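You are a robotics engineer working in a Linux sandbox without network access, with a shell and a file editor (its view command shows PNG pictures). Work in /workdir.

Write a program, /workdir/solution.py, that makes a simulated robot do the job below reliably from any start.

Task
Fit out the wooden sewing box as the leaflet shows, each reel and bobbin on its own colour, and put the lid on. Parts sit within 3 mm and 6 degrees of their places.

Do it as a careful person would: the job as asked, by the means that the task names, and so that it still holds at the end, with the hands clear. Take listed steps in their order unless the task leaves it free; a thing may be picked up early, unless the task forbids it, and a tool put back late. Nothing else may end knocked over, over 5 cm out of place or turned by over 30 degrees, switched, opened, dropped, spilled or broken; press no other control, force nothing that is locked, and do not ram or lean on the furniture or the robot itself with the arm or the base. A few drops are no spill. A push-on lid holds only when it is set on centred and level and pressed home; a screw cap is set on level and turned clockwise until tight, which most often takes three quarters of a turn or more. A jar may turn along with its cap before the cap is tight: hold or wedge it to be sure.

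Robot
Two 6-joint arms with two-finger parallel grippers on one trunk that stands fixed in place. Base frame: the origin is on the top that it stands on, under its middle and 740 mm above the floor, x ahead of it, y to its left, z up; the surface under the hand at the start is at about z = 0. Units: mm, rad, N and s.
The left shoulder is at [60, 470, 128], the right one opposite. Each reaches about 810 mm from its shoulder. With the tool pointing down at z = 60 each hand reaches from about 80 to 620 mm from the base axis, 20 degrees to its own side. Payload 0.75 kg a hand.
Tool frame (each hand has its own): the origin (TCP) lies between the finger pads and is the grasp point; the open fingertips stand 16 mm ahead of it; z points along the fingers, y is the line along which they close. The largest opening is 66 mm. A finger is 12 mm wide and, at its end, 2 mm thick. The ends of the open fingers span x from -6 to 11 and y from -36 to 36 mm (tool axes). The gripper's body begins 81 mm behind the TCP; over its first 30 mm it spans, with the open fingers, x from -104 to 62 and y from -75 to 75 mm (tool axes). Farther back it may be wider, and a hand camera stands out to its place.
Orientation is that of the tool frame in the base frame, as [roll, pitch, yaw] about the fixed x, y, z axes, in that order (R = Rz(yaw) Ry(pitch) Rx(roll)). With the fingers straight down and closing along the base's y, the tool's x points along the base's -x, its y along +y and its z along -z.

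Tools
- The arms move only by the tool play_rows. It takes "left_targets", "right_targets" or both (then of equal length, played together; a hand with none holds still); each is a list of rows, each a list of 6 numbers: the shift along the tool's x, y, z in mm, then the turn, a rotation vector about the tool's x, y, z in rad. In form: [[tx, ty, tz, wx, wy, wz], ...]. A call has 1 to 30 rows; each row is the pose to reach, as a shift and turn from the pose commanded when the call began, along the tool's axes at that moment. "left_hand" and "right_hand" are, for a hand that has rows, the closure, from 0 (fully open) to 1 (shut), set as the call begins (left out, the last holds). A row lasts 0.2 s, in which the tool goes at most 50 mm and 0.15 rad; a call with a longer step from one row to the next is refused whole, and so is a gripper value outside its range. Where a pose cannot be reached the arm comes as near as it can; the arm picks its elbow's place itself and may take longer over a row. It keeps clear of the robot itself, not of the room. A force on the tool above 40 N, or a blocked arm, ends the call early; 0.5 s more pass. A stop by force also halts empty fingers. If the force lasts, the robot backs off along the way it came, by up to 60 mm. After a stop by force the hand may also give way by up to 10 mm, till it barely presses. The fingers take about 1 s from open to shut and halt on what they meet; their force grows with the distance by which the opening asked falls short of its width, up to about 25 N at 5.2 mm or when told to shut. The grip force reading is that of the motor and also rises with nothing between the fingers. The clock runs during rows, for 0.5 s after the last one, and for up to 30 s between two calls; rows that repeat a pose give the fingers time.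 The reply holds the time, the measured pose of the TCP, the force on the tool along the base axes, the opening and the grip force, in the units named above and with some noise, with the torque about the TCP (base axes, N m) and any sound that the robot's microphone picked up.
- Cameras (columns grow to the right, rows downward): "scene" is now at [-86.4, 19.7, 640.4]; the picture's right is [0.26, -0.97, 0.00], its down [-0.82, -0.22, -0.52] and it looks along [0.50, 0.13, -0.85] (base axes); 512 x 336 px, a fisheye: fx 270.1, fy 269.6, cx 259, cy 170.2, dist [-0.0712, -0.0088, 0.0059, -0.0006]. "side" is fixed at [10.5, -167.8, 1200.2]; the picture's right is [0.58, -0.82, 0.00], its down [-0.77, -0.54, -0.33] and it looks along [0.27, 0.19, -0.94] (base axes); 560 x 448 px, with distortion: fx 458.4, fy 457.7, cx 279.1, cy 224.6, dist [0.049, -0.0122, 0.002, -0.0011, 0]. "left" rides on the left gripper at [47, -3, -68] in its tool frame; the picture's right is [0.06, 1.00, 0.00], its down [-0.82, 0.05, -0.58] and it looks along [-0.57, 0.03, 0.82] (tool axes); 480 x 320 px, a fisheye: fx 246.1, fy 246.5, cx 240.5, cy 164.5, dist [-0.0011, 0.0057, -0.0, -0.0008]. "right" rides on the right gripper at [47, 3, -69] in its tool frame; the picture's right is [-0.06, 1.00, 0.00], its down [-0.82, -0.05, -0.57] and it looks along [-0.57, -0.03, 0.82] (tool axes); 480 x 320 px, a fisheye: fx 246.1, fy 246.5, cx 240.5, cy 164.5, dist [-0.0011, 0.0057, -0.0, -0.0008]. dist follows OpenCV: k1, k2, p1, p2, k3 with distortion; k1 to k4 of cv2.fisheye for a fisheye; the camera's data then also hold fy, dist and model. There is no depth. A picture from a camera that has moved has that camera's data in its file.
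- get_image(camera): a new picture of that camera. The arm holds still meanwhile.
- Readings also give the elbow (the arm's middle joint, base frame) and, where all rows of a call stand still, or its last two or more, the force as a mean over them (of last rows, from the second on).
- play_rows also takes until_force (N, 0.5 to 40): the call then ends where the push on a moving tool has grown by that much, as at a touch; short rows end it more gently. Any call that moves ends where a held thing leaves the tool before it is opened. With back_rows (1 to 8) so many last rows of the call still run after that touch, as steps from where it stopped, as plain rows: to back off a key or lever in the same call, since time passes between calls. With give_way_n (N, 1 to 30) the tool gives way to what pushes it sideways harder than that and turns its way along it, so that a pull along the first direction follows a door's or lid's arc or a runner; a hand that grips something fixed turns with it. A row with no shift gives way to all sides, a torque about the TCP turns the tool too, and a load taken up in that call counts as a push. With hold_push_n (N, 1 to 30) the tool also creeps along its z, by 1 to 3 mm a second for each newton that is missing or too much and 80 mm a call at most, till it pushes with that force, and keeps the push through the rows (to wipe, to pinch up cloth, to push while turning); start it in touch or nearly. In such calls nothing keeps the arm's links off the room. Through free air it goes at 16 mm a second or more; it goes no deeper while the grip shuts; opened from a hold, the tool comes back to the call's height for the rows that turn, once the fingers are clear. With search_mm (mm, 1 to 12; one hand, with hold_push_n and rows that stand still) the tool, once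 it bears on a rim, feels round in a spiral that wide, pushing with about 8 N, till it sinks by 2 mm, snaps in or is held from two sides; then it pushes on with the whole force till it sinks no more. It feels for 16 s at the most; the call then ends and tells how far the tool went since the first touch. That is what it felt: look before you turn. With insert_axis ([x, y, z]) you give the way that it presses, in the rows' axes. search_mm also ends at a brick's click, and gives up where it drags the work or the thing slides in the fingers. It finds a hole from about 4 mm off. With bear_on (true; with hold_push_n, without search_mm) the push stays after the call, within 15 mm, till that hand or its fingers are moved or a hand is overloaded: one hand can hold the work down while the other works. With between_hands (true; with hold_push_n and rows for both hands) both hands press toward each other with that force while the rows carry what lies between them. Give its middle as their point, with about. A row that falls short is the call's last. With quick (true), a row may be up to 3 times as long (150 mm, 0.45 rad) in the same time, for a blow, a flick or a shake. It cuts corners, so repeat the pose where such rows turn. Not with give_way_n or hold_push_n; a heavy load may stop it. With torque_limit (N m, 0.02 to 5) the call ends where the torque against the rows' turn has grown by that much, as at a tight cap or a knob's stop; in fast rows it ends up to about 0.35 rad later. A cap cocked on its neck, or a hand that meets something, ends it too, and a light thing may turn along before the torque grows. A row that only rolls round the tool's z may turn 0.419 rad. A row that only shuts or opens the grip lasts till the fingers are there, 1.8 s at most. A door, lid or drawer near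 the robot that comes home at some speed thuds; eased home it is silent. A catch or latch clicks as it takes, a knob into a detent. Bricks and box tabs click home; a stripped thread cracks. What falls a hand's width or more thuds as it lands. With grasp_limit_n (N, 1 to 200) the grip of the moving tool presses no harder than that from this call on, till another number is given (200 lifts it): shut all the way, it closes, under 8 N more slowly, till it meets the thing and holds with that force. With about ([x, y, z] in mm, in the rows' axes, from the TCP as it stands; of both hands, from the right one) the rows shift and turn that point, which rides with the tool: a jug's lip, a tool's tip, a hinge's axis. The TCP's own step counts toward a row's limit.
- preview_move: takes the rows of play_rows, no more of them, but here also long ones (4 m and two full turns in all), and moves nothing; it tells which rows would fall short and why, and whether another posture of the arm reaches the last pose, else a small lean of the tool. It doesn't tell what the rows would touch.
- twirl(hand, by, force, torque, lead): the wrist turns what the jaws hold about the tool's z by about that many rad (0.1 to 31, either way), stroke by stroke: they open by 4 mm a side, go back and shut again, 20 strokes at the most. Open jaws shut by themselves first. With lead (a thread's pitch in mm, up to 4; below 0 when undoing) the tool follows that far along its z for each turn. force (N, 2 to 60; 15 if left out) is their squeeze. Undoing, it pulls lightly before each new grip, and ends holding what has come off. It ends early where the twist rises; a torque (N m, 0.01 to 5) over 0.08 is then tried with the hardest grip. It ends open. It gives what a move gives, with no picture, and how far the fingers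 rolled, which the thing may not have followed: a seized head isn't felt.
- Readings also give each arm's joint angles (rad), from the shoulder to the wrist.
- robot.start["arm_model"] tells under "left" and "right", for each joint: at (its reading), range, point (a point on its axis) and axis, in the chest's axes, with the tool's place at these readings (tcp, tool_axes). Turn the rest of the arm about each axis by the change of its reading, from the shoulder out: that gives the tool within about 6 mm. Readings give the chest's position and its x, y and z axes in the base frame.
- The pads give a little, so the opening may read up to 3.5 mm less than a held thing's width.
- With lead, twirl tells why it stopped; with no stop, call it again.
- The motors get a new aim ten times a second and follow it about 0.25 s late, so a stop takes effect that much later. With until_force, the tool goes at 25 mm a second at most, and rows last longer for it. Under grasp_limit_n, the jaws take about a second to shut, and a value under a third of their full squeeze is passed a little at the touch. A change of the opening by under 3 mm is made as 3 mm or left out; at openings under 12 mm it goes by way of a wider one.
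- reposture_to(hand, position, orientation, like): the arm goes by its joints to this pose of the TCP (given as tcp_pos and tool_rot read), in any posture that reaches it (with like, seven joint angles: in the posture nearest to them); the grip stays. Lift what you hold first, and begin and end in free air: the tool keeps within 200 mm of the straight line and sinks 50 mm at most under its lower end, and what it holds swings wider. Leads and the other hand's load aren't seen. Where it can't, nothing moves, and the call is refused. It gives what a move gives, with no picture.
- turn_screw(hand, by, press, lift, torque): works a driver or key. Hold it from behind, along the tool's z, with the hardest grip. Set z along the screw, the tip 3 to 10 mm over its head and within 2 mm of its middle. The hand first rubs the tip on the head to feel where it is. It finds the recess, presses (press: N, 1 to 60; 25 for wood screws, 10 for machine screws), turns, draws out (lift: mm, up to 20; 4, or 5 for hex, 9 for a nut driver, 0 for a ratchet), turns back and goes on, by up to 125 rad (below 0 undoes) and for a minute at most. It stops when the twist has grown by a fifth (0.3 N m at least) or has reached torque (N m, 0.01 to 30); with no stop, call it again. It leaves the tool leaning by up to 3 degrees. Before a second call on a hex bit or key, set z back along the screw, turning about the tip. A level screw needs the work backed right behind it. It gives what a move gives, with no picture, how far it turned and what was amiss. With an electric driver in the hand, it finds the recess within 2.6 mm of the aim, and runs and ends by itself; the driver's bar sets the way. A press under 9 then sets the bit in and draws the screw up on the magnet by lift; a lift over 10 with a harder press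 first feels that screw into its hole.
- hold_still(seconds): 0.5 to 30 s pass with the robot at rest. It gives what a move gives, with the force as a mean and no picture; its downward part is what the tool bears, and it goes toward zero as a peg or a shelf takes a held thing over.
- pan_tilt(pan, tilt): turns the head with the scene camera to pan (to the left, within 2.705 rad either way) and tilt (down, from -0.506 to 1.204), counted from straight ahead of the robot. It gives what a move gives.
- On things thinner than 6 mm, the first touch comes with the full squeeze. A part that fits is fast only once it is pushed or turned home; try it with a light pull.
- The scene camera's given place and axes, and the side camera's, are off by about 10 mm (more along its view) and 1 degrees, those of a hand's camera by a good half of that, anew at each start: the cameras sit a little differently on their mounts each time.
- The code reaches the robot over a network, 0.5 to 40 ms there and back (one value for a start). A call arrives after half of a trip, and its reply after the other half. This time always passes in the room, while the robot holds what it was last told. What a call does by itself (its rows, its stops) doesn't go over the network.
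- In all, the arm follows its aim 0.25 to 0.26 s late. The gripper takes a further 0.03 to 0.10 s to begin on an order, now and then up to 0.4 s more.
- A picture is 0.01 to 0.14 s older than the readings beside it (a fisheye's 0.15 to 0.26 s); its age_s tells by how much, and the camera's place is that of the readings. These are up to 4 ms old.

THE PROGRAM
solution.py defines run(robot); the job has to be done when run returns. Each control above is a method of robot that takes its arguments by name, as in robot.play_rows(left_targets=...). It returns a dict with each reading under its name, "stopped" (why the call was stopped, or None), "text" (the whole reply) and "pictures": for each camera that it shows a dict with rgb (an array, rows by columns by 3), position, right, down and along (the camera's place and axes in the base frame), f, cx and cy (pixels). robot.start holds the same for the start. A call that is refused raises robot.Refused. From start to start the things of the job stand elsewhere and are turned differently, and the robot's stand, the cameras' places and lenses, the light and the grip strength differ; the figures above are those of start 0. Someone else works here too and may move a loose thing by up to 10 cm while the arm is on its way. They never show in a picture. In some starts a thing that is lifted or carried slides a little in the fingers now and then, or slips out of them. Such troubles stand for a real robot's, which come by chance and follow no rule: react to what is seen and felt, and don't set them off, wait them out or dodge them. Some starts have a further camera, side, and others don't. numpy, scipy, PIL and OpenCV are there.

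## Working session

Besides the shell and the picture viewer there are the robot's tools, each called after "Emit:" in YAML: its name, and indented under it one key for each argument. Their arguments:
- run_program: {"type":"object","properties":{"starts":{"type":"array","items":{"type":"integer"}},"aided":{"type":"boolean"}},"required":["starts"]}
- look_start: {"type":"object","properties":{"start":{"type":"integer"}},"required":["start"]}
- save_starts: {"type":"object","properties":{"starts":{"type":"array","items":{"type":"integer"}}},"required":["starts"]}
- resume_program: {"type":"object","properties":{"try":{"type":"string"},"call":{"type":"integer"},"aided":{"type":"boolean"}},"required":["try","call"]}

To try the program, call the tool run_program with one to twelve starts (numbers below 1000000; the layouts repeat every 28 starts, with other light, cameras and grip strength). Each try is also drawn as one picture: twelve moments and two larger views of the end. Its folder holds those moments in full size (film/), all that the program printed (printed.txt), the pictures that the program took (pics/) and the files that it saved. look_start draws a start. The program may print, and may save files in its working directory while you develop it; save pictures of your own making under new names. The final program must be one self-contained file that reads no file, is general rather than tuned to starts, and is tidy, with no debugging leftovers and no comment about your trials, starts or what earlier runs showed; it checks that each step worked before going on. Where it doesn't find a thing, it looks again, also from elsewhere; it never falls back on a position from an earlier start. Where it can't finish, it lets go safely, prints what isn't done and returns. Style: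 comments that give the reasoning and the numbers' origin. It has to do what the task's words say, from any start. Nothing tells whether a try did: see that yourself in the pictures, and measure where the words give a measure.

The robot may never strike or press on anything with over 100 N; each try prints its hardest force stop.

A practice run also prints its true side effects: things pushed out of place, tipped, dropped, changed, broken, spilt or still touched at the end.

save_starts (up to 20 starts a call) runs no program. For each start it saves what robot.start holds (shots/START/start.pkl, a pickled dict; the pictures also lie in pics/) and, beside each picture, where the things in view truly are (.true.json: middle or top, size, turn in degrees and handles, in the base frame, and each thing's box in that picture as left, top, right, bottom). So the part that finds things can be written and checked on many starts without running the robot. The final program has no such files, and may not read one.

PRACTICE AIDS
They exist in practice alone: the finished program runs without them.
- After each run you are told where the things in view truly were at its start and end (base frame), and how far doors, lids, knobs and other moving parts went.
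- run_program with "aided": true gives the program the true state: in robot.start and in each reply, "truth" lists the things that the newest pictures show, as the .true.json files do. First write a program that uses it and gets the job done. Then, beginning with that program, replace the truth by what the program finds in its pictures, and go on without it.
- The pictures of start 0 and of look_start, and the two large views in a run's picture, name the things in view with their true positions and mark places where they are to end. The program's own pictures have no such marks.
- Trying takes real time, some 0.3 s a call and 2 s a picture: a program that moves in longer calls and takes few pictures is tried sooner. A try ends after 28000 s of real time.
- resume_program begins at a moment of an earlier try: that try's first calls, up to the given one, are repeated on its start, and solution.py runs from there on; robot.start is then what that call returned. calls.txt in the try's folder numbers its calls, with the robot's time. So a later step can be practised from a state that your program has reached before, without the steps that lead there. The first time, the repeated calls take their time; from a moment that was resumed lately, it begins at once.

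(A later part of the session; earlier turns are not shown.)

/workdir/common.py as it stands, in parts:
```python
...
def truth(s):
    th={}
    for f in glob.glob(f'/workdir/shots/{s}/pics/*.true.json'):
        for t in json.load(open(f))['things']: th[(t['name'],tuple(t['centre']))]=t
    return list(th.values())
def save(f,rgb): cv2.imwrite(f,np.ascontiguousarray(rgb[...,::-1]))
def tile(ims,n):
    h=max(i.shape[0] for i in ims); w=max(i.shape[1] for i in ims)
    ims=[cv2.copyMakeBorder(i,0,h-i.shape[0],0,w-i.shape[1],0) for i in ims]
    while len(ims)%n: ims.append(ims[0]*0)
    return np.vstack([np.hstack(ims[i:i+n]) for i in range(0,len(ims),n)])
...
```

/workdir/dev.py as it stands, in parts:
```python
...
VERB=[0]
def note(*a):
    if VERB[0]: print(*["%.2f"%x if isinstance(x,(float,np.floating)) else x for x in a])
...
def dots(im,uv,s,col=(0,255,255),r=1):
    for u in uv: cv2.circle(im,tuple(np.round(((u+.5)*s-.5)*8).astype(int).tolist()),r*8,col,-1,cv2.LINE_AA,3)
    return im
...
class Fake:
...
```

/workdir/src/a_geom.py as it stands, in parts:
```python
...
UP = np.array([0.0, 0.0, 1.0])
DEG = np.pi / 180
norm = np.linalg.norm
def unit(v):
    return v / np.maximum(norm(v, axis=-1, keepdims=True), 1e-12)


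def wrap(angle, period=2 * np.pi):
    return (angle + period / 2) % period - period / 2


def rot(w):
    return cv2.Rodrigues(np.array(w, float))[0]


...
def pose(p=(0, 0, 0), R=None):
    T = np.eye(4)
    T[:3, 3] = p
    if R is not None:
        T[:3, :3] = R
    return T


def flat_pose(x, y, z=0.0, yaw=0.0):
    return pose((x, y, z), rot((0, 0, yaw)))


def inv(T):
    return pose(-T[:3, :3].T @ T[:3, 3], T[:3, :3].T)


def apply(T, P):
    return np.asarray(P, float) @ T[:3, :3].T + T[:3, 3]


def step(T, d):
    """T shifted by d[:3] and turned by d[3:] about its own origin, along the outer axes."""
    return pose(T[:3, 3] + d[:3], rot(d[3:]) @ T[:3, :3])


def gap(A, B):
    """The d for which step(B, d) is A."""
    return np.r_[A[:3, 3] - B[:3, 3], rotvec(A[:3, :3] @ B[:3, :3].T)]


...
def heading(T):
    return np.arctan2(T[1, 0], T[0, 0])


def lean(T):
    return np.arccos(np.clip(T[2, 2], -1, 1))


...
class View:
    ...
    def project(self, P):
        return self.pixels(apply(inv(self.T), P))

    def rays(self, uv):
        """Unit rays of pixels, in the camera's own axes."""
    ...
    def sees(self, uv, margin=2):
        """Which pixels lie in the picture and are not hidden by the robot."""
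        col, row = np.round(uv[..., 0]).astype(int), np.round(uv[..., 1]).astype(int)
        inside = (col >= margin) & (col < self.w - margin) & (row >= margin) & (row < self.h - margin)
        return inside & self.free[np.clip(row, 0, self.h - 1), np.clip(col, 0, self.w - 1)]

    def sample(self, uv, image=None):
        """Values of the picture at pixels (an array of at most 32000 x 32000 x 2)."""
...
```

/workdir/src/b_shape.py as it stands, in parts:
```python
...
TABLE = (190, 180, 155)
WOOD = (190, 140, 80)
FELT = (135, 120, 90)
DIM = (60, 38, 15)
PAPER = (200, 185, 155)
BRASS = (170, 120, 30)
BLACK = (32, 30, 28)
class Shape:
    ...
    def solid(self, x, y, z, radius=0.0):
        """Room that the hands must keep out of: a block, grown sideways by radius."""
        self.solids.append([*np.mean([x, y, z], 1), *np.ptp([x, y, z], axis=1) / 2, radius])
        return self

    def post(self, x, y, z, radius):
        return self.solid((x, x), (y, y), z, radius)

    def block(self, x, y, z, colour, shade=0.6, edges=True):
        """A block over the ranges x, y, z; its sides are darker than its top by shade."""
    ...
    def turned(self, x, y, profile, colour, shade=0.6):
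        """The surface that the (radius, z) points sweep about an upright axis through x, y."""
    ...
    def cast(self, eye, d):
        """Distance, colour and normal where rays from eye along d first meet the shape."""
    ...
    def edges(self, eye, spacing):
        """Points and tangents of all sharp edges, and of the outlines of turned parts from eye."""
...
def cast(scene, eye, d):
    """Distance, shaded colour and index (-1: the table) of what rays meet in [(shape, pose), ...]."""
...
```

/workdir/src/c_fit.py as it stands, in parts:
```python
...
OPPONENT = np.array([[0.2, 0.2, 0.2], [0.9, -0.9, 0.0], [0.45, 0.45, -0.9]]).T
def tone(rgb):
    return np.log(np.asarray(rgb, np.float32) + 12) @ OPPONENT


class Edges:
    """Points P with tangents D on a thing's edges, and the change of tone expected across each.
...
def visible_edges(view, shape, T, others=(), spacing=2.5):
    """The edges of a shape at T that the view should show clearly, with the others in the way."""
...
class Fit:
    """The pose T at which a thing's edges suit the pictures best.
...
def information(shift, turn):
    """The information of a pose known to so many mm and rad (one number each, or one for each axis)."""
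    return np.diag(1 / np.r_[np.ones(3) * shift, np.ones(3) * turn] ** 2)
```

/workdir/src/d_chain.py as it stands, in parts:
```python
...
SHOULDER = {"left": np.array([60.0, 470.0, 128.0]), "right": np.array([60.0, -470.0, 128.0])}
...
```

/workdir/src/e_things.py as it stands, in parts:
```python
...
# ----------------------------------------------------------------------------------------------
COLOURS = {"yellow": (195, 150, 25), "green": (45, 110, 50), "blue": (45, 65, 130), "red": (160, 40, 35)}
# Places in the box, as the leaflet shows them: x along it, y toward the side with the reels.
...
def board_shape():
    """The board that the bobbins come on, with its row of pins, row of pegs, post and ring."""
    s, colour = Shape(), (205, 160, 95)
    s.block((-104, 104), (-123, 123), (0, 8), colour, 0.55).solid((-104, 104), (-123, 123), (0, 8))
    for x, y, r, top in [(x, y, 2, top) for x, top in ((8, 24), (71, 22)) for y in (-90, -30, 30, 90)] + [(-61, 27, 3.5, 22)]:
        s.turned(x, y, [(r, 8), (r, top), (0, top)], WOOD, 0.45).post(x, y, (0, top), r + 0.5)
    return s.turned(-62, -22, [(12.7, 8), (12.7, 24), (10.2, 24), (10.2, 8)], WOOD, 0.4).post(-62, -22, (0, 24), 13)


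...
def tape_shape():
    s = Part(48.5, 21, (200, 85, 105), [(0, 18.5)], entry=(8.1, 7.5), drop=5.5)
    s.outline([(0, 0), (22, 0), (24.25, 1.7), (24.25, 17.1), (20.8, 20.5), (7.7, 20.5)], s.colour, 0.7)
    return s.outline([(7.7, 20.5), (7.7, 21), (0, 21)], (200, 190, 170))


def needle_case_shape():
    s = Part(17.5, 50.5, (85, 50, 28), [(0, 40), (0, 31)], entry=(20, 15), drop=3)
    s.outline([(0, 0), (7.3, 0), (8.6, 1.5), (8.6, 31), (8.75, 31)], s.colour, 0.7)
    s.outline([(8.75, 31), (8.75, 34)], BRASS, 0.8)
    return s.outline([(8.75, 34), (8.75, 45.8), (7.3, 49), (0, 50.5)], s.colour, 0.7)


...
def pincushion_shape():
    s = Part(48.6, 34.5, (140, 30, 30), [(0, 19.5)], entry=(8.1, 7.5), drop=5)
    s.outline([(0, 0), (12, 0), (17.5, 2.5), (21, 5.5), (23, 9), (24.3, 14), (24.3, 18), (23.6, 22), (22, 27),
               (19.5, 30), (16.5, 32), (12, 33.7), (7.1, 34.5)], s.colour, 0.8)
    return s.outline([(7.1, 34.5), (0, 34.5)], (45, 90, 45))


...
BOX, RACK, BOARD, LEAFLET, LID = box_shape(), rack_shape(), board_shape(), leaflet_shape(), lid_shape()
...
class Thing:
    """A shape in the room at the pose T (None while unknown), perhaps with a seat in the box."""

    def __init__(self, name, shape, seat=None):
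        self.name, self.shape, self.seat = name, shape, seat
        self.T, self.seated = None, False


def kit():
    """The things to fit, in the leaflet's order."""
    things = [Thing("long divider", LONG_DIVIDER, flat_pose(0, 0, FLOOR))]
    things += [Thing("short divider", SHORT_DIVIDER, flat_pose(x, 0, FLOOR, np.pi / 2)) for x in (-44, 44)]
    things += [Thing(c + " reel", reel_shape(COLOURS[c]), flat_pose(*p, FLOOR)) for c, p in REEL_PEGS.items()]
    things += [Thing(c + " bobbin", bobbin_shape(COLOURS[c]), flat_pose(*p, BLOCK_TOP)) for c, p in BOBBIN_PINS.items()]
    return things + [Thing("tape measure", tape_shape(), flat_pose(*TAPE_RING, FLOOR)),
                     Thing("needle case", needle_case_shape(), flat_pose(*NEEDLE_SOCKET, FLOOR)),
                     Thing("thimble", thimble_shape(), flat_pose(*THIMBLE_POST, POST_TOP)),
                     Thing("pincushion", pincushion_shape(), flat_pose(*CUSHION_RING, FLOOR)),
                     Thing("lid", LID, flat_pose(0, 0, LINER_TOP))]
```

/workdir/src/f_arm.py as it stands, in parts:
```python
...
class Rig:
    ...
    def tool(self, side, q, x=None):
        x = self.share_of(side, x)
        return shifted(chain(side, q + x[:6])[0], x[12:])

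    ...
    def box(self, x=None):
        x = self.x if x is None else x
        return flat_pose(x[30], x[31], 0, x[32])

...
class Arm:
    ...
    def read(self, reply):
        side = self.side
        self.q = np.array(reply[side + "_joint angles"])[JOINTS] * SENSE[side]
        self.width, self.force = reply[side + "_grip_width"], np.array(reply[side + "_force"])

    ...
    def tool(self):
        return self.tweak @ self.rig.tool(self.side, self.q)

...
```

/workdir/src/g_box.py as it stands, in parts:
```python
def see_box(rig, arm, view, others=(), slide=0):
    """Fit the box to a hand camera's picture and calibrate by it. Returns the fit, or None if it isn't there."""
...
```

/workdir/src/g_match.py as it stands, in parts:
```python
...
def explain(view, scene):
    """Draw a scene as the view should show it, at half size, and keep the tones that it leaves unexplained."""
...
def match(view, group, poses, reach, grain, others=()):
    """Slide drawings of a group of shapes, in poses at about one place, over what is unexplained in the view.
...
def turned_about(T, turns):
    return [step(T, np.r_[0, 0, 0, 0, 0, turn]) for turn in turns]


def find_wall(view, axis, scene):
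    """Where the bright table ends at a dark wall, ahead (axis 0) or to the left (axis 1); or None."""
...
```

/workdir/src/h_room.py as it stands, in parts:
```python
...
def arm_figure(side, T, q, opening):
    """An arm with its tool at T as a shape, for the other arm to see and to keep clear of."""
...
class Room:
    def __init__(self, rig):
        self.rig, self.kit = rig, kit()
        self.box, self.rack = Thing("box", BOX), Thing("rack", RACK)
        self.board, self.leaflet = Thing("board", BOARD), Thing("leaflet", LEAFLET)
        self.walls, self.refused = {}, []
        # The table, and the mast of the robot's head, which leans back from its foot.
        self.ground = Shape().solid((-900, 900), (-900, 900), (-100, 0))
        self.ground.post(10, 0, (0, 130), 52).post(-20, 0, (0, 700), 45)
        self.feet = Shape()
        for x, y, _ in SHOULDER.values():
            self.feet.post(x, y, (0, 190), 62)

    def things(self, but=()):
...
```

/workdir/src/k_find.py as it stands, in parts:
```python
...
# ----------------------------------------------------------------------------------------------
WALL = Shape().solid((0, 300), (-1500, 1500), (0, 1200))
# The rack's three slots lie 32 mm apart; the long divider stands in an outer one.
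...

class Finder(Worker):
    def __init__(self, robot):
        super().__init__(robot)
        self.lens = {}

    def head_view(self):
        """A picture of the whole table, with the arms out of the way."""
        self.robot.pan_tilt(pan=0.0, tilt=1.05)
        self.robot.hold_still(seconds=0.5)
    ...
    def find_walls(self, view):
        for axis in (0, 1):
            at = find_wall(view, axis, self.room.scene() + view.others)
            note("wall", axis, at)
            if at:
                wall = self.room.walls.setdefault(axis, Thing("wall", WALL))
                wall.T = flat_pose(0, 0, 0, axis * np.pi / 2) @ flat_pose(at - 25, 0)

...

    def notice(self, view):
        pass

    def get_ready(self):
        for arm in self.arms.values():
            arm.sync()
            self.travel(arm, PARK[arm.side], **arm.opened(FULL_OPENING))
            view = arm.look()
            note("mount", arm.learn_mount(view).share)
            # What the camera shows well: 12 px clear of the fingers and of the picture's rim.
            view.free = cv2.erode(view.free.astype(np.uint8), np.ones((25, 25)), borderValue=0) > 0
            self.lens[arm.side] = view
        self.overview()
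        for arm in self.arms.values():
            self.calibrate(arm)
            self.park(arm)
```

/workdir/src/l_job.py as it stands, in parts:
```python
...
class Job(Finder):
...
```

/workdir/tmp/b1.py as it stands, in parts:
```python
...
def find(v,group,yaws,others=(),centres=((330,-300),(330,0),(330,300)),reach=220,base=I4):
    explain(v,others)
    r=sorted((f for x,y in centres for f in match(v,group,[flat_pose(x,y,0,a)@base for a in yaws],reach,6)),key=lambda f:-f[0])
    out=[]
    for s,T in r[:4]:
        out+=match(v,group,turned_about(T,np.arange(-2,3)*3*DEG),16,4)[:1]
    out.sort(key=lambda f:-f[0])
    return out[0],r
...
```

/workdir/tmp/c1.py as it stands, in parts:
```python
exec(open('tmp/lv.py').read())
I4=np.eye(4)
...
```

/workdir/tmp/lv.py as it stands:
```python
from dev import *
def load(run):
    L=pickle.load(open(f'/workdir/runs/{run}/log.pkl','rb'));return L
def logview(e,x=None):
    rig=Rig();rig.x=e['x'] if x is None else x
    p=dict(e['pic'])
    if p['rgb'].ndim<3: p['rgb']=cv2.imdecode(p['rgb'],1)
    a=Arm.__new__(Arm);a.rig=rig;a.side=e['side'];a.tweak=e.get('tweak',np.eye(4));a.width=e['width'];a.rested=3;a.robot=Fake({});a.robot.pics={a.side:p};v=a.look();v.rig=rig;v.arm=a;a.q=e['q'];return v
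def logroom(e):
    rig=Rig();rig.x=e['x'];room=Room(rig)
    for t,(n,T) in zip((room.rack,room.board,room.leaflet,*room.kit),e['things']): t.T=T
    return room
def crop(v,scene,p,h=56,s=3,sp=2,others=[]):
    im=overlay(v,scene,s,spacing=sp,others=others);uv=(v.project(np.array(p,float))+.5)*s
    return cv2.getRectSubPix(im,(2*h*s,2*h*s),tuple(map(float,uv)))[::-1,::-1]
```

View /workdir/tmp/o.png

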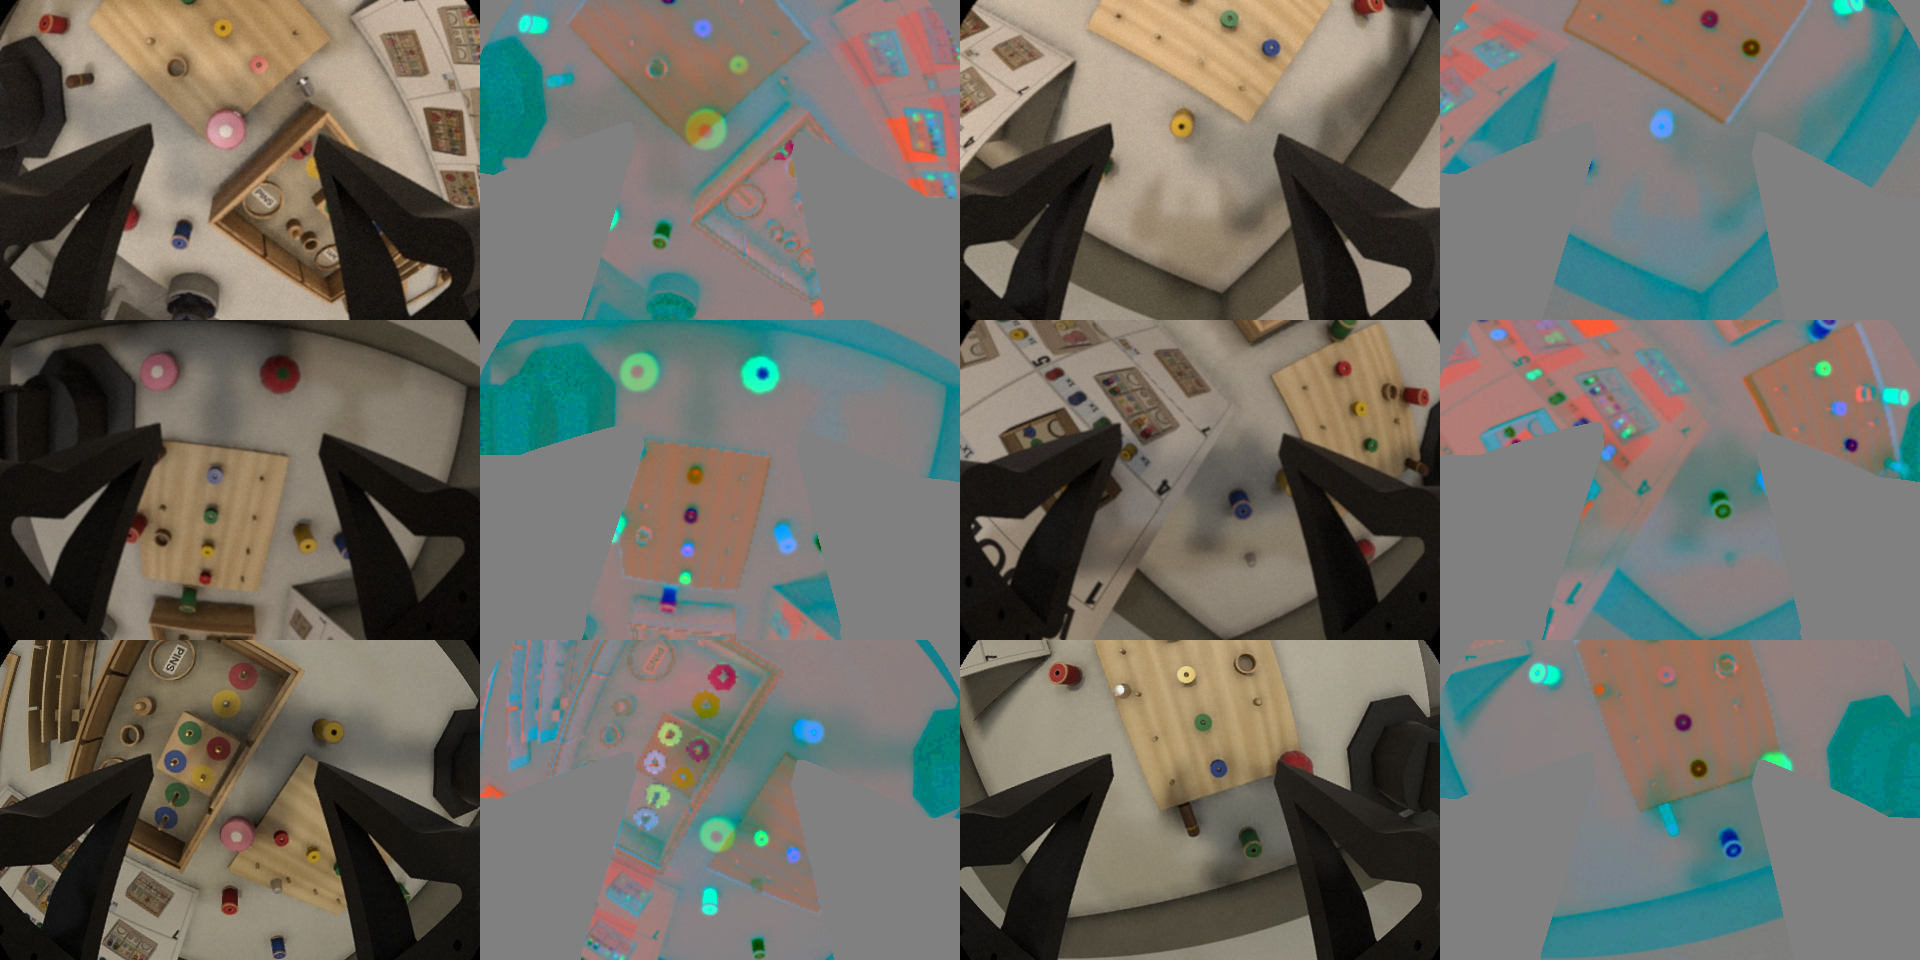

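```bash
cd /workdir; cat > tmp/c4.py <<'EOF'
exec(open('tmp/c1.py').read().split("res=[]")[0])
def rgb_of(t): return (np.exp(np.linalg.solve(OPPONENT.T,t))-12).round()
for k,t in dict(y=(2.98,.18,1.1),g=(2.78,-.33,.28),b=(2.78,-.14,-.4),r=(2.72,.85,.57),tape=(3.1,.42,.16),needle=(2.66,.22,.39),pin=(2.66,.85,.48),board=(3.14,.14,.37)).items(): print(k,rgb_of(np.array(t)),end=' ')
acc={};ims=[]
for n in (1,3,5,6,10,14,15,21,23):
    L=load(f'018_start{n}')['log']
    for i,e in enumerate(L[2:14:2]):
        v=logview(e,L[13]['x']);room=logroom(L[13]);f=see_box(v.rig,v.arm,v,[],0)
        if not f: continue
        B=v.rig.box();explain(v,[(BOX,B)]);uv=np.stack(np.mgrid[:v.h:2,:v.w:2][::-1],-1).reshape(-1,2).astype(float);uv=uv[v.sees(uv)]
        def at(o): return BOX.cast(apply(inv(B),v.T[:3,3]),v.rays(uv+o)@v.T[:3,:3].T@B[:3,:3])
        t,look,nn=at(0);ok=np.isfinite(t)
        for o in ((1,1),(-1,1),(1,-1),(-1,-1)):
            t2,l2,n2=at(np.array(o));ok&=np.isfinite(t2)&(l2==look).all(1)&((n2*nn).sum(1)>.8)
        tt=v.sample(uv,v.rest+v.drawn)
        key=np.c_[look,nn[:,2]>.7]
        for k in np.unique(key[ok],axis=0):
            m=ok&(key==k).all(1)
            if m.sum()>8: acc.setdefault(tuple(k),[]).append(np.median(tt[m],0))
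    if n in (3,6):
        for e in L:
            v=logview(e)
            if e['tag']=='sweep' and v.sees(v.project(np.array([[160.,470,10],[130,400,10],[130,540,10]]))).all() and len(ims)<4:
                im=big(np.clip(v.rgb*2.,0,255).astype(np.uint8),2);a=np.arange(60)/60*2*np.pi
                for r,z,c in((98,0,(255,0,0)),(98,20,(0,255,0)),(62,60,(0,255,255))): dots(im,v.project(np.c_[60+r*np.cos(a),470+r*np.sin(a),0*a+z]),2,c)
                ims.append(cv2.getRectSubPix(im,(400,400),tuple(map(float,2*v.project(np.array([100.,470,10]))))))
print()
for k,t in acc.items(): print(np.array(k),len(t),rgb_of(np.median(t,0)))
save('tmp/o.png',tile(ims,4))
EOF
./py tmp/c4.py
```

```text
y [226. 183.  52.] g [ 83. 125.  72.] b [ 70.  84. 126.] r [172.  60.  49.] tape [223. 135. 144.] needle [98. 74. 51.] pin [149.  51.  47.] board [220. 187. 130.] 
[ 45.   65.  130.    0.6   1. ] 53 [ 67.  80. 118.]
[ 45.  110.   50.    0.6   1. ] 53 [ 69. 107.  63.]
[135.  120.   90.    0.6   1. ] 54 [130. 118.  91.]
[160.   40.   35.    0.6   1. ] 52 [151.  54.  49.]
[190.   140.    80.     0.45   0.  ] 54 [77. 58. 34.]
[190.   140.    80.     0.45   1.  ] 53 [188. 151.  99.]
[190.  140.   80.    0.5   0. ] 54 [94. 69. 39.]
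[190.  140.   80.    0.5   1. ] 54 [167. 134.  89.]
[195.  150.   25.    0.6   1. ] 53 [188. 150.  44.]
[60.  38.  15.   0.5  0. ] 29 [43. 28. 11.]
[190.  140.   80.    0.6   0. ] 39 [89. 67. 38.]
[170.  120.   30.    0.6   0. ] 6 [87. 58. 13.]
```

View /workdir/tmp/o.png

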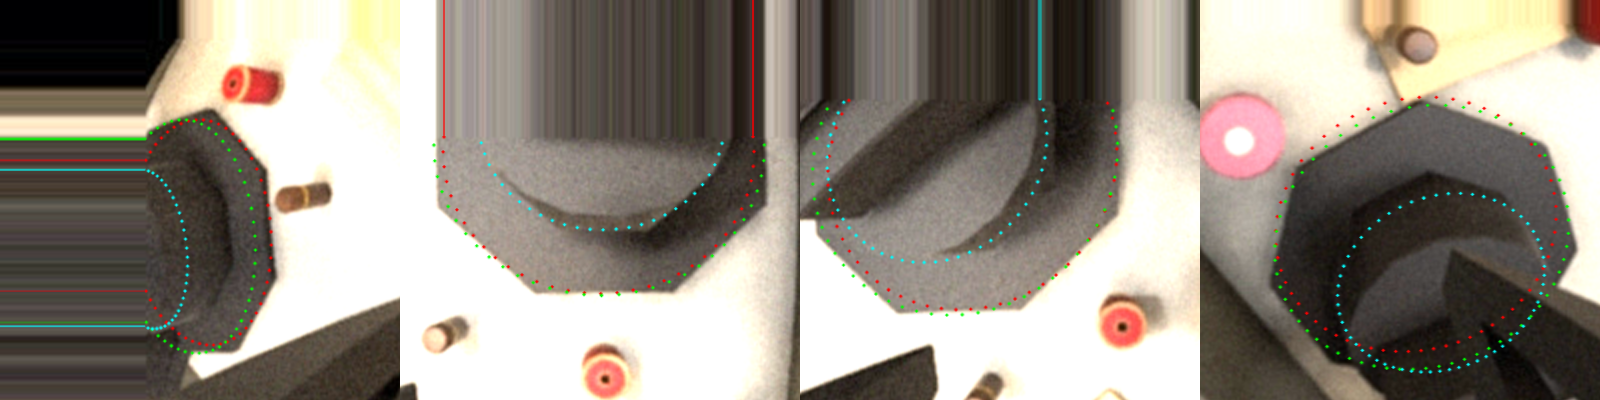

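```bash
cd /workdir; python - <<'EOF'
s=open('src/e_things.py').read()
s=s.replace('''COLOURS = {"yellow": (195, 150, 25), "green": (45, 110, 50), "blue": (45, 65, 130), "red": (160, 40, 35)}''','''COLOURS = {"yellow": (200, 160, 45), "green": (72, 114, 65), "blue": (66, 80, 122), "red": (160, 55, 47)}''')
s=s.replace("(200, 85, 105)","(215, 125, 136)").replace("(85, 50, 28)","(95, 68, 45)").replace("(140, 30, 30)","(145, 47, 44)").replace("(205, 160, 95)","(215, 182, 126)")
s=s.replace("(45, 90, 45)","(65, 90, 58)").replace("(200, 190, 170))","(215, 205, 185))")
open('src/e_things.py','w').write(s)
s=open('src/b_shape.py').read()
s=s.replace("WOOD = (190, 140, 80)","WOOD = (182, 142, 90)").replace("FELT = (135, 120, 90)","FELT = (130, 118, 91)").replace("DIM = (60, 38, 15)","DIM = (70, 46, 20)").replace("BRASS = (170, 120, 30)","BRASS = (160, 112, 30)")
open('src/b_shape.py','w').write(s)
s=open('src/h_room.py').read()
s=s.replace("""        self.feet = Shape()
        for x, y, _ in SHOULDER.values():
            self.feet.post(x, y, (0, 190), 62)
""","""        self.feet = Shape().turned(10, 0, [(52, 0), (52, 30), (30, 30), (30, 300), (0, 300)], BLACK, 1)
        for x, y, _ in SHOULDER.values():
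            self.feet.post(x, y, (0, 8), 102).post(x, y, (0, 75), 67).post(x, y, (0, 190), 62)
            self.feet.turned(x, y, [(102, 0), (102, 8), (67, 8), (62, 190), (0, 190)], BLACK, 1)
""")
open('src/h_room.py','w').write(s)
s=open('src/e_things.py').read()
s=s.replace('''    """A shape in the room at the pose T (None while unknown), perhaps with a seat in the box."""''','''    """A shape in the room at the pose T (None while unknown), perhaps with a seat in the box.

    score: how well a hand camera's picture last bore that pose out. last: where it was before it went missing."""''')
s=s.replace("        self.T, self.seated = None, False\n","""        self.T, self.seated, self.score, self.last, self.not_at = None, False, 0.0, None, []

    def lose(self):
        self.last = self.last if self.T is None else self.T
        self.T, self.seated, self.score = None, False, 0.0

    @property
    def middle(self):
        return apply(self.T, (0, 0, self.shape.height / 2))
""")
open('src/e_things.py','w').write(s)
s=open('src/k_find.py').read()
s=s.replace("""    def notice(self, view):
        pass
""",'''    def in_view(self, view, shape, T, scene):
        """The share of a shape's edges that the view should show, and from near enough."""
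        eye = view.T[:3, 3]
        P = apply(T, shape.edges(apply(inv(T), eye), 8)[0])
        P = P[::len(P) // 150 + 1]
        far = norm(P - eye, axis=1)
        return np.mean(view.sees(view.project(P), 4) & (far < 480) & (cast(scene, eye, unit(P - eye))[0] > far - 12))

    def groups(self, thing):
        """The ways a large thing may look: the rack, with what it still holds, either way round."""
        room = self.room
        if thing is not room.rack:
            return [[(thing, np.eye(4))]]
        inside = [(t, inv(thing.T) @ t.T) for t in room.kit[:3] if t.T is not None and not t.seated]
        inside = [(t, place) for t, place in inside if norm(place[:3, 3]) < 50 and lean(place) < 0.2]
        return [[(thing, np.eye(4))] + [(t, flat_pose(0, 0, 0, turn) @ place) for t, place in inside] for turn in (0, np.pi)]

    def check_large(self, view, thing):
        """Measure the rack, the board, the leaflet or the lid anew if the view shows enough of it."""
        groups = self.groups(thing)
        scene = self.room.scene([t for t, _ in groups[0]]) + view.others
        seen = self.in_view(view, thing.shape, thing.T, scene)
        if seen < max(0.35, thing.score - 0.15):
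            return
        explain(view, scene)
        best = None
        for reach, turns in ((40, (-3, 0, 3)), (125, range(-24, 25, 8))):
            for group in groups:
                shapes = [(t.shape, place) for t, place in group]
                for score, T in match(view, shapes, turned_about(thing.T, np.array(turns) * DEG), reach, 3)[:1]:
                    fit = Fit(lambda T: [group_edges(view, shapes, T, scene)], T, information((5, 5, 1), (0.005, 0.005, 0.05)), (8, 5, 3, 2))
                    note("large", thing.name, reach, seen, score, fit.count, fit.share, gap(fit.T, thing.T)[:2])
                    if score > 0.3 and fit.count > 60 and fit.share > 0.45 and (best is None or fit.share + score > best[0]):
                        best = fit.share + score, fit.T, group
            if best:
                T = step(thing.T, gap(best[1], thing.T) * (1, 1, 0, 0, 0, 1))
                for t, place in best[2]:
                    t.T, t.score = T @ place, seen
                return

    def resting_poses(self, part, place, scene):
        """The ways in which a round part may stand or lie at this place."""
        board = self.room.board.T
        level = 500 - np.median([cast(scene, np.r_[place[:2] + d, 500], -UP[None])[0] for d in ((5, 0), (-3, 4), (-3, -4))])
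        T = flat_pose(*place[:2], level)
        poses = [T]
        if board is not None:
            # On the board a bobbin sits on a collar; over its edge a part leans with one side on the table.
            local = apply(inv(board), T[:3, 3])[:2]
            inside = (104, 123) - np.abs(local)
            if inside.min() > 0 and part.height < 15:
                poses.append(flat_pose(*place[:2], 15))
            for k in np.flatnonzero(np.abs(inside) < part.width / 2 + 5) if inside.min() > -part.width else ():
                axis = np.cross(UP, board[:3, k]) * np.sign(local[k])
                poses += [pose((*place[:2], 0.4 * part.width * tilt), rot(axis * tilt)) for tilt in (0.22, 0.36)]
                poses += [flat_pose(*place[:2], z) for z in (0, 8)]
        if part.width < 1.8 * part.height and part.width < 40:
            poses += [lying_pose(part, T[:3, 3], k * np.pi / 6) for k in range(6 if part.flips else 12)]
        return poses

    def judge(self, view, thing, poses, reach, scene):
        """The best of these poses for a part, slid by up to reach mm and fitted, with a score from 0 to 1."""
        part, best = thing.shape, (0.0, None)
        grain = np.clip(norm(poses[0][:3, 3] - view.T[:3, 3]) / view.f, part.width / 30, 2)
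        for likeness, T in match(view, [(part, np.eye(4))], poses, reach, grain, scene)[:3]:
            if likeness > 0.3:
                fit = Fit(lambda T: [visible_edges(view, part, T, scene, 1.5)], T, information((3, 3, 0.5), (0.06, 0.06, 0.1)), (3, 2))
                score = 0.65 * likeness + 0.35 * fit.share * min(1, fit.count / 25)
                best = max(best, (score, fit.T), key=lambda b: b[0])
        return best

    def blobs(self, view, scene):
        """Places of small unexplained things, the clearest first, and how each differs from what is behind it."""
        usable = cv2.erode((view.behind >= -1) & ~np.isin(view.behind, view.backdrop), np.ones((3, 3), np.uint8)) if False else None

    def notice(self, view, but=()):
        """Check all that should be in a picture, and search it for the parts that are missing."""
        pass
''')
s=s.replace("class Finder(Worker):","""def lying_pose(part, place, yaw):
    return flat_pose(*place[:2], place[2] + part.width / 2, yaw) @ pose((-part.height / 2, 0, 0), rot((0, np.pi / 2, 0)))


def group_edges(view, group, T, others):
    \"\"\"The visible edges of a group of shapes [(shape, place), ...] at T, as those of one thing.\"\"\"
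    parts = []
    for i, (shape, place) in enumerate(group):
        e = visible_edges(view, shape, T @ place, [(s, T @ p) for s, p in group[:i] + group[i + 1:]] + others, 4)
        parts.append((apply(place, e.P), e.D @ place[:3, :3].T, e.change))
    return Edges(view, *map(np.vstack, zip(*parts)))


class Finder(Worker):""")
a=s.index("    def blobs(self");b=s.index("    def get_ready")
s=s[:a]+'''    def blobs(self, view, first_usable):
        """Where small unexplained things lie on the table, the clearest first, with their tones and those behind them."""
        barred = cv2.dilate(((view.behind >= 0) & (view.behind < first_usable)).astype(np.uint8), np.ones((5, 5)))
        free = view.free & (cv2.resize(barred, (view.w, view.h), interpolation=cv2.INTER_NEAREST) == 0)
        rest, weight = view.rest * free[..., None], free.astype(np.float32)
        # The difference of two blurs keeps things of a part's size, and drops wide shadows.
        size = np.clip(900 / view.T[2, 3], 2.5, 6)
        near, wide = (cv2.GaussianBlur(rest, (0, 0), s) / (cv2.GaussianBlur(weight, (0, 0), s) + 1e-3)[..., None] for s in (size, 5 * size))
        strength = norm((near - wide) * (2, 1, 1), axis=2).astype(np.float32) * free
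        rows, cols = np.nonzero((strength == cv2.dilate(strength, np.ones((int(4 * size) | 1,) * 2))) & (strength > 0.07))
        order = np.argsort(-strength[rows, cols])
        rows, cols = rows[order], cols[order]
        return np.c_[cols, rows].astype(float), near[rows, cols], (near - wide)[rows, cols], view.drawn[rows, cols]

    def notice(self, view, but=()):
        """Check all that should be in a picture, and search it for the parts that are missing."""
        room, eye = self.room, view.T[:3, 3]
        for thing in (room.rack, room.board, room.leaflet, room.kit[-1]):
            if thing.T is not None and not thing.seated and thing not in but:
                self.check_large(view, thing)
        parts = [t for t in room.kit if t.shape.round and not t.seated and t not in but]
        barred = [(room.feet, np.eye(4)), *view.others] + [(t.shape, t.T) for t in (room.leaflet, *room.walls.values()) if t.T is not None]
        scene = barred + room.scene([room.leaflet, *room.walls.values(), *parts])
        explain(view, scene)
        sure = []
        for thing in [t for t in parts if t.T is not None]:
            others = [(t.shape, t.T) for t in parts if t.T is not None and t is not thing]
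            if self.in_view(view, thing.shape, thing.T, scene + others) > 0.85:
                score, T = self.judge(view, thing, [thing.T] + self.resting_poses(thing.shape, thing.middle, scene), 16, scene)
                note("check", thing.name, score, thing.score)
                if score > 0.4:
                    sure.append(thing)
                    if score > thing.score - 0.1:
                        thing.T, thing.score = T, max(score, thing.score - 0.05)
                else:
                    thing.score -= 0.2
                    if thing.score < 0.45:
                        thing.lose()
        offers = []
        for uv, rest, contrast, behind in zip(*self.blobs(view, len(barred))):
            ray = view.T[:3, :3] @ view.rays(uv)
            place = eye + ray * (cast(scene, eye, ray[None])[0][0] + 14 / ray[2])
            if norm(place - eye) > 470 or not (-60 < place[0] < 760 and -560 < place[1] < 700) or ray[2] > -0.4:
                continue
            if any(norm(np.cross(t.middle - eye, ray)) < max(t.shape.width, t.shape.height) * 0.6 for t in sure):
                continue
            for thing in parts:
                expected = tone(np.array(thing.shape.colour) * 0.85) - behind
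                suits = norm(contrast[1:]) < 0.2 if thing.shape.shiny else unit(rest) @ unit(expected) > 0.75 and norm(rest) > 0.3 * norm(expected)
                if suits and thing not in sure and not any(norm(place[:2] - p) < 20 for p in thing.not_at):
                    score, T = self.judge(view, thing, self.resting_poses(thing.shape, place, scene), thing.shape.width / 2 + 4, scene)
                    if score > 0.4:
                        offers.append((score, thing, T))
        for score, thing, T in sorted(offers, key=lambda o: -o[0]):
            middle = apply(T, (0, 0, thing.shape.height / 2))
            rivals = [t for t in parts if t is not thing and t.T is not None and norm(t.middle - middle) < (t.shape.width + thing.shape.width) * 0.42]
            note("offer", thing.name, score, middle.round(), lean(T), [t.name for t in rivals])
            if thing not in sure and score > max([0.55, thing.score] + [t.score for t in rivals]):
                thing.T, thing.score = T, score
                sure.append(thing)
                for t in rivals:
                    t.lose()

'''+s[b:]
s=s.replace("WALL = Shape().solid((0, 300), (-1500, 1500), (0, 1200))","WALL = Shape().solid((0, 300), (-1500, 1500), (0, 1200)).block((15, 300), (-1500, 1500), (0, 1200), FELT, 1, False)")
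s=s.replace("at = find_wall(view, axis, self.room.scene() + view.others)","at = find_wall(view, axis, self.room.scene(self.room.walls.values()) + view.others)")
open('src/k_find.py','w').write(s)
EOF
cat > tmp/c5.py <<'EOF'
exec(open('tmp/lv.py').read())
def TR(n): return {t['name'].replace(' cotton','').replace(' plastic','').replace('round ','').replace('silver ',''):t for t in truth(n)}
def replay(n,run='018',verbose=False,upto=99):
    D=load(f'{run}_start{n}');L=D['log'];tr=TR(n%28);J=Job(Fake(D['start']));room=J.room;first=True;t0=time.time();k=0;when={}
    for i,e in enumerate(L):
        if e['tag']!='sweep': continue
        k+=1
        if k>upto: break
        if first:
            for t,(nm,T) in zip((room.rack,room.board,room.leaflet,*room.kit),e['things']): t.T=T
            for a,T in e['walls'].items(): room.walls[a]=Thing('wall',WALL);room.walls[a].T=T
            first=False
        J.rig.x=e['x'].copy();J.rig.P=J.rig.P*0+np.eye(33)*1e-8
        v=logview(e);os='left' if e['side']=='right' else 'right';v.others=[arm_figure(os,J.rig.tool(os,e['other'][0]),e['other'][0],e['other'][1])]
        VERB[0]=verbose
        if verbose: print('--- view',i)
        J.notice(v)
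        for th in room.kit[3:-1]:
            ok=th.T is not None and norm((th.middle-tr[th.name]['centre'])[:2])<17
            when.setdefault(th.name,'');when[th.name]+='.' if th.T is None else '+' if ok else 'X'
    out=[]
    for th in room.kit[3:-1]:
        t=tr[th.name];w=when[th.name]
        if w[-1]!='+' or 'X' in w or '+.' in w or abs(lean(th.T)/DEG-t.get('tilt',0))>9: out.append('%s %s %.2f tilt %d/%d'%(th.name,w,th.score,-1 if th.T is None else lean(th.T)/DEG,t.get('tilt',0)))
    L0=tr['long divider'];print(n,'%ds'%(time.time()-t0),'all by',max(w.find('+') for w in when.values())+1,'long',(room.kit[0].T[:2,3]-L0['centre'][:2]).round(),round(wrap(heading(room.kit[0].T)/DEG-L0['yaw'],180)),[round(float(t.score),2) for t in (room.rack,room.board,room.leaflet,room.kit[-1])],'; '.join(out),flush=True)
if __name__=='__main__':
    for n in sys.argv[1:]: replay(int(n.strip('v')),verbose='v' in n)
EOF
(./py tmp/c5.py 1 3 5 6 10 &  ./py tmp/c5.py 14 15 16 21 23; wait)
```

```text
1 122s all by 13 long [8. 4.] 1 [1.0, 0.87, 0.0, 0.86] yellow bobbin ..XX++++++++++++ 0.79 tilt 3/0; green bobbin ..XXXXXXXXXX++++ 0.78 tilt 0/0; blue bobbin XX++++++++++++++ 0.92 tilt 1/0; thimble XXX+++++++++++++ 0.85 tilt 1/0
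14 130s all by 8 long [-2. -3.] 0 [0.48, 0.6, 0.0, 0.91] yellow bobbin +++++++++XXXXX 0.62 tilt 89/0; thimble XXX+++++++++++ 0.79 tilt 0/0
15 110s all by 5 long [2. 1.] 0 [1.0, 0.83, 0.56, 0.69] needle case XX++++++++++++ 0.91 tilt 0/0; thimble XX++++++++++++ 0.94 tilt 1/0
3 128s all by 9 long [3. 2.] 1 [0.88, 0.83, 0.0, 0.73] blue bobbin X+++++++++++++++ 0.82 tilt 3/0; red bobbin XXXXXXXX++++++++ 0.92 tilt 2/0; thimble XXXXXXXXXXXXXXXX 0.78 tilt 90/95
16 128s all by 8 long [8. 1.] 0 [1.0, 0.52, 0.0, 0.82] needle case X++++++++++++++ 0.84 tilt 91/90; thimble +++++++++++++XX 0.73 tilt 90/0
5 159s all by 8 long [-2. -1.] 0 [1.0, 0.86, 0.0, 0.8] green bobbin +++++++++++++++++ 0.83 tilt 87/0; thimble X++++++++++++++++ 0.89 tilt 1/0
21 140s all by 7 long [-1.  3.] 1 [0.92, 0.54, 0.0, 0.81] blue bobbin XX+++++++++++++ 0.87 tilt 1/0; red bobbin XX....+++++++++ 0.89 tilt 1/0; thimble +XXXXXXXXXXXXXX 0.76 tilt 2/95
6 150s all by 11 long [-8.  4.] 0 [0.89, 0.92, 0.0, 0.66] green bobbin .XXXXXXXXX+++++ 0.84 tilt 0/0; needle case ..XXXXXXX++++++ 0.86 tilt 0/0; thimble XXXX+++++++++++ 0.71 tilt 2/0
Still running in the background as job /tmp/bash_jobs.1000/25180a0af9b5 (pid 3840).
```

```bash
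cd /workdir; sleep 60; cat /tmp/bash_jobs.1000/25180a0af9b5/stdout | tail -2; cat > tmp/c6.py <<'EOF'
__name__='x';exec(open('tmp/c5.py').read())
import cProfile,pstats
FP=[];_j=Finder.judge
def judge(s,view,thing,poses,reach,scene):
    r=_j(s,view,thing,poses,reach,scene)
    if r[0]>.55:
        c=apply(r[1],(0,0,thing.shape.height/2))
        if norm((c-cur[thing.name]['centre'])[:2])>17:
            im=crop(view,[(thing.shape,r[1])],c,24,3,3).copy();cv2.putText(im,'%s %.2f'%(thing.name[:9],r[0]),(2,12),0,.45,(255,255,0),1);FP.append(im)
    return r
Finder.judge=judge
p=cProfile.Profile();p.enable()
for n in (3,6): cur=TR(n);replay(n,upto=3)
p.disable();st=pstats.Stats(p);st.sort_stats('cumtime')
for k,v in sorted(st.stats.items(),key=lambda kv:-kv[1][3])[:22]: print(k[2][:30],v[0],round(v[2],1),round(v[3],1))
print(len(FP));save('tmp/o.png',tile(FP[::len(FP)//50+1],10))
EOF
./py tmp/c6.py
```

```text
6 150s all by 11 long [-8.  4.] 0 [0.89, 0.92, 0.0, 0.66] green bobbin .XXXXXXXXX+++++ 0.84 tilt 0/0; needle case ..XXXXXXX++++++ 0.86 tilt 0/0; thimble XXXX+++++++++++ 0.71 tilt 2/0
23 124s all by 2 long [3. 3.] 1 [1.0, 0.84, 0.44, 0.65] red bobbin X++++++++++++ 0.87 tilt 0/0; needle case X++++++++++++ 0.89 tilt 2/0; thimble X++++++++++++ 0.81 tilt 2/0
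3 35s all by 2 long [-20.  14.] -1 [0.0, 0.72, 0.0, 0.0] green reel ... 0.00 tilt -1/0; blue bobbin X++ 0.89 tilt 4/0; red bobbin XXX 0.67 tilt 0/0; thimble XXX 0.76 tilt 91/95; pincushion ... 0.00 tilt -1/0
6 39s all by 2 long [-8.  4.] 0 [0.89, 0.0, 0.0, 0.0] green reel ... 0.00 tilt -1/20; red reel ... 0.00 tilt -1/0; yellow bobbin ... 0.00 tilt -1/0; green bobbin .XX 0.69 tilt 89/0; blue bobbin ... 0.00 tilt -1/0; red bobbin ... 0.00 tilt -1/0; tape measure ... 0.00 tilt -1/0; needle case ..X 0.65 tilt 1/0; thimble XXX 0.72 tilt 90/0; pincushion ... 0.00 tilt -1/0
replay 2 0.0 75.2
notice 6 0.1 75.2
judge 933 0.0 66.8
judge 933 0.1 66.4
match 940 1.2 42.1
cast 22174 4.0 33.2
cast 149836 20.0 26.3
<matchTemplate> 54490 26.3 26.3
__init__ 1608 0.4 25.8
visible_edges 3346 0.5 18.9
<lambda> 3180 0.0 18.3
resting_poses 933 0.1 4.1
measure 3181 0.2 2.8
check_large 24 0.0 2.1
gap 15915 0.1 1.8
norm 173106 0.8 1.7
<method 'reduce' of 'numpy.ufu 355720 1.6 1.6
profiles 3181 0.3 1.6
rotvec 15915 0.5 1.5
unit 105020 0.5 1.5
<genexpr> 31810 0.0 1.4
misfit 15905 0.2 1.4
90
```

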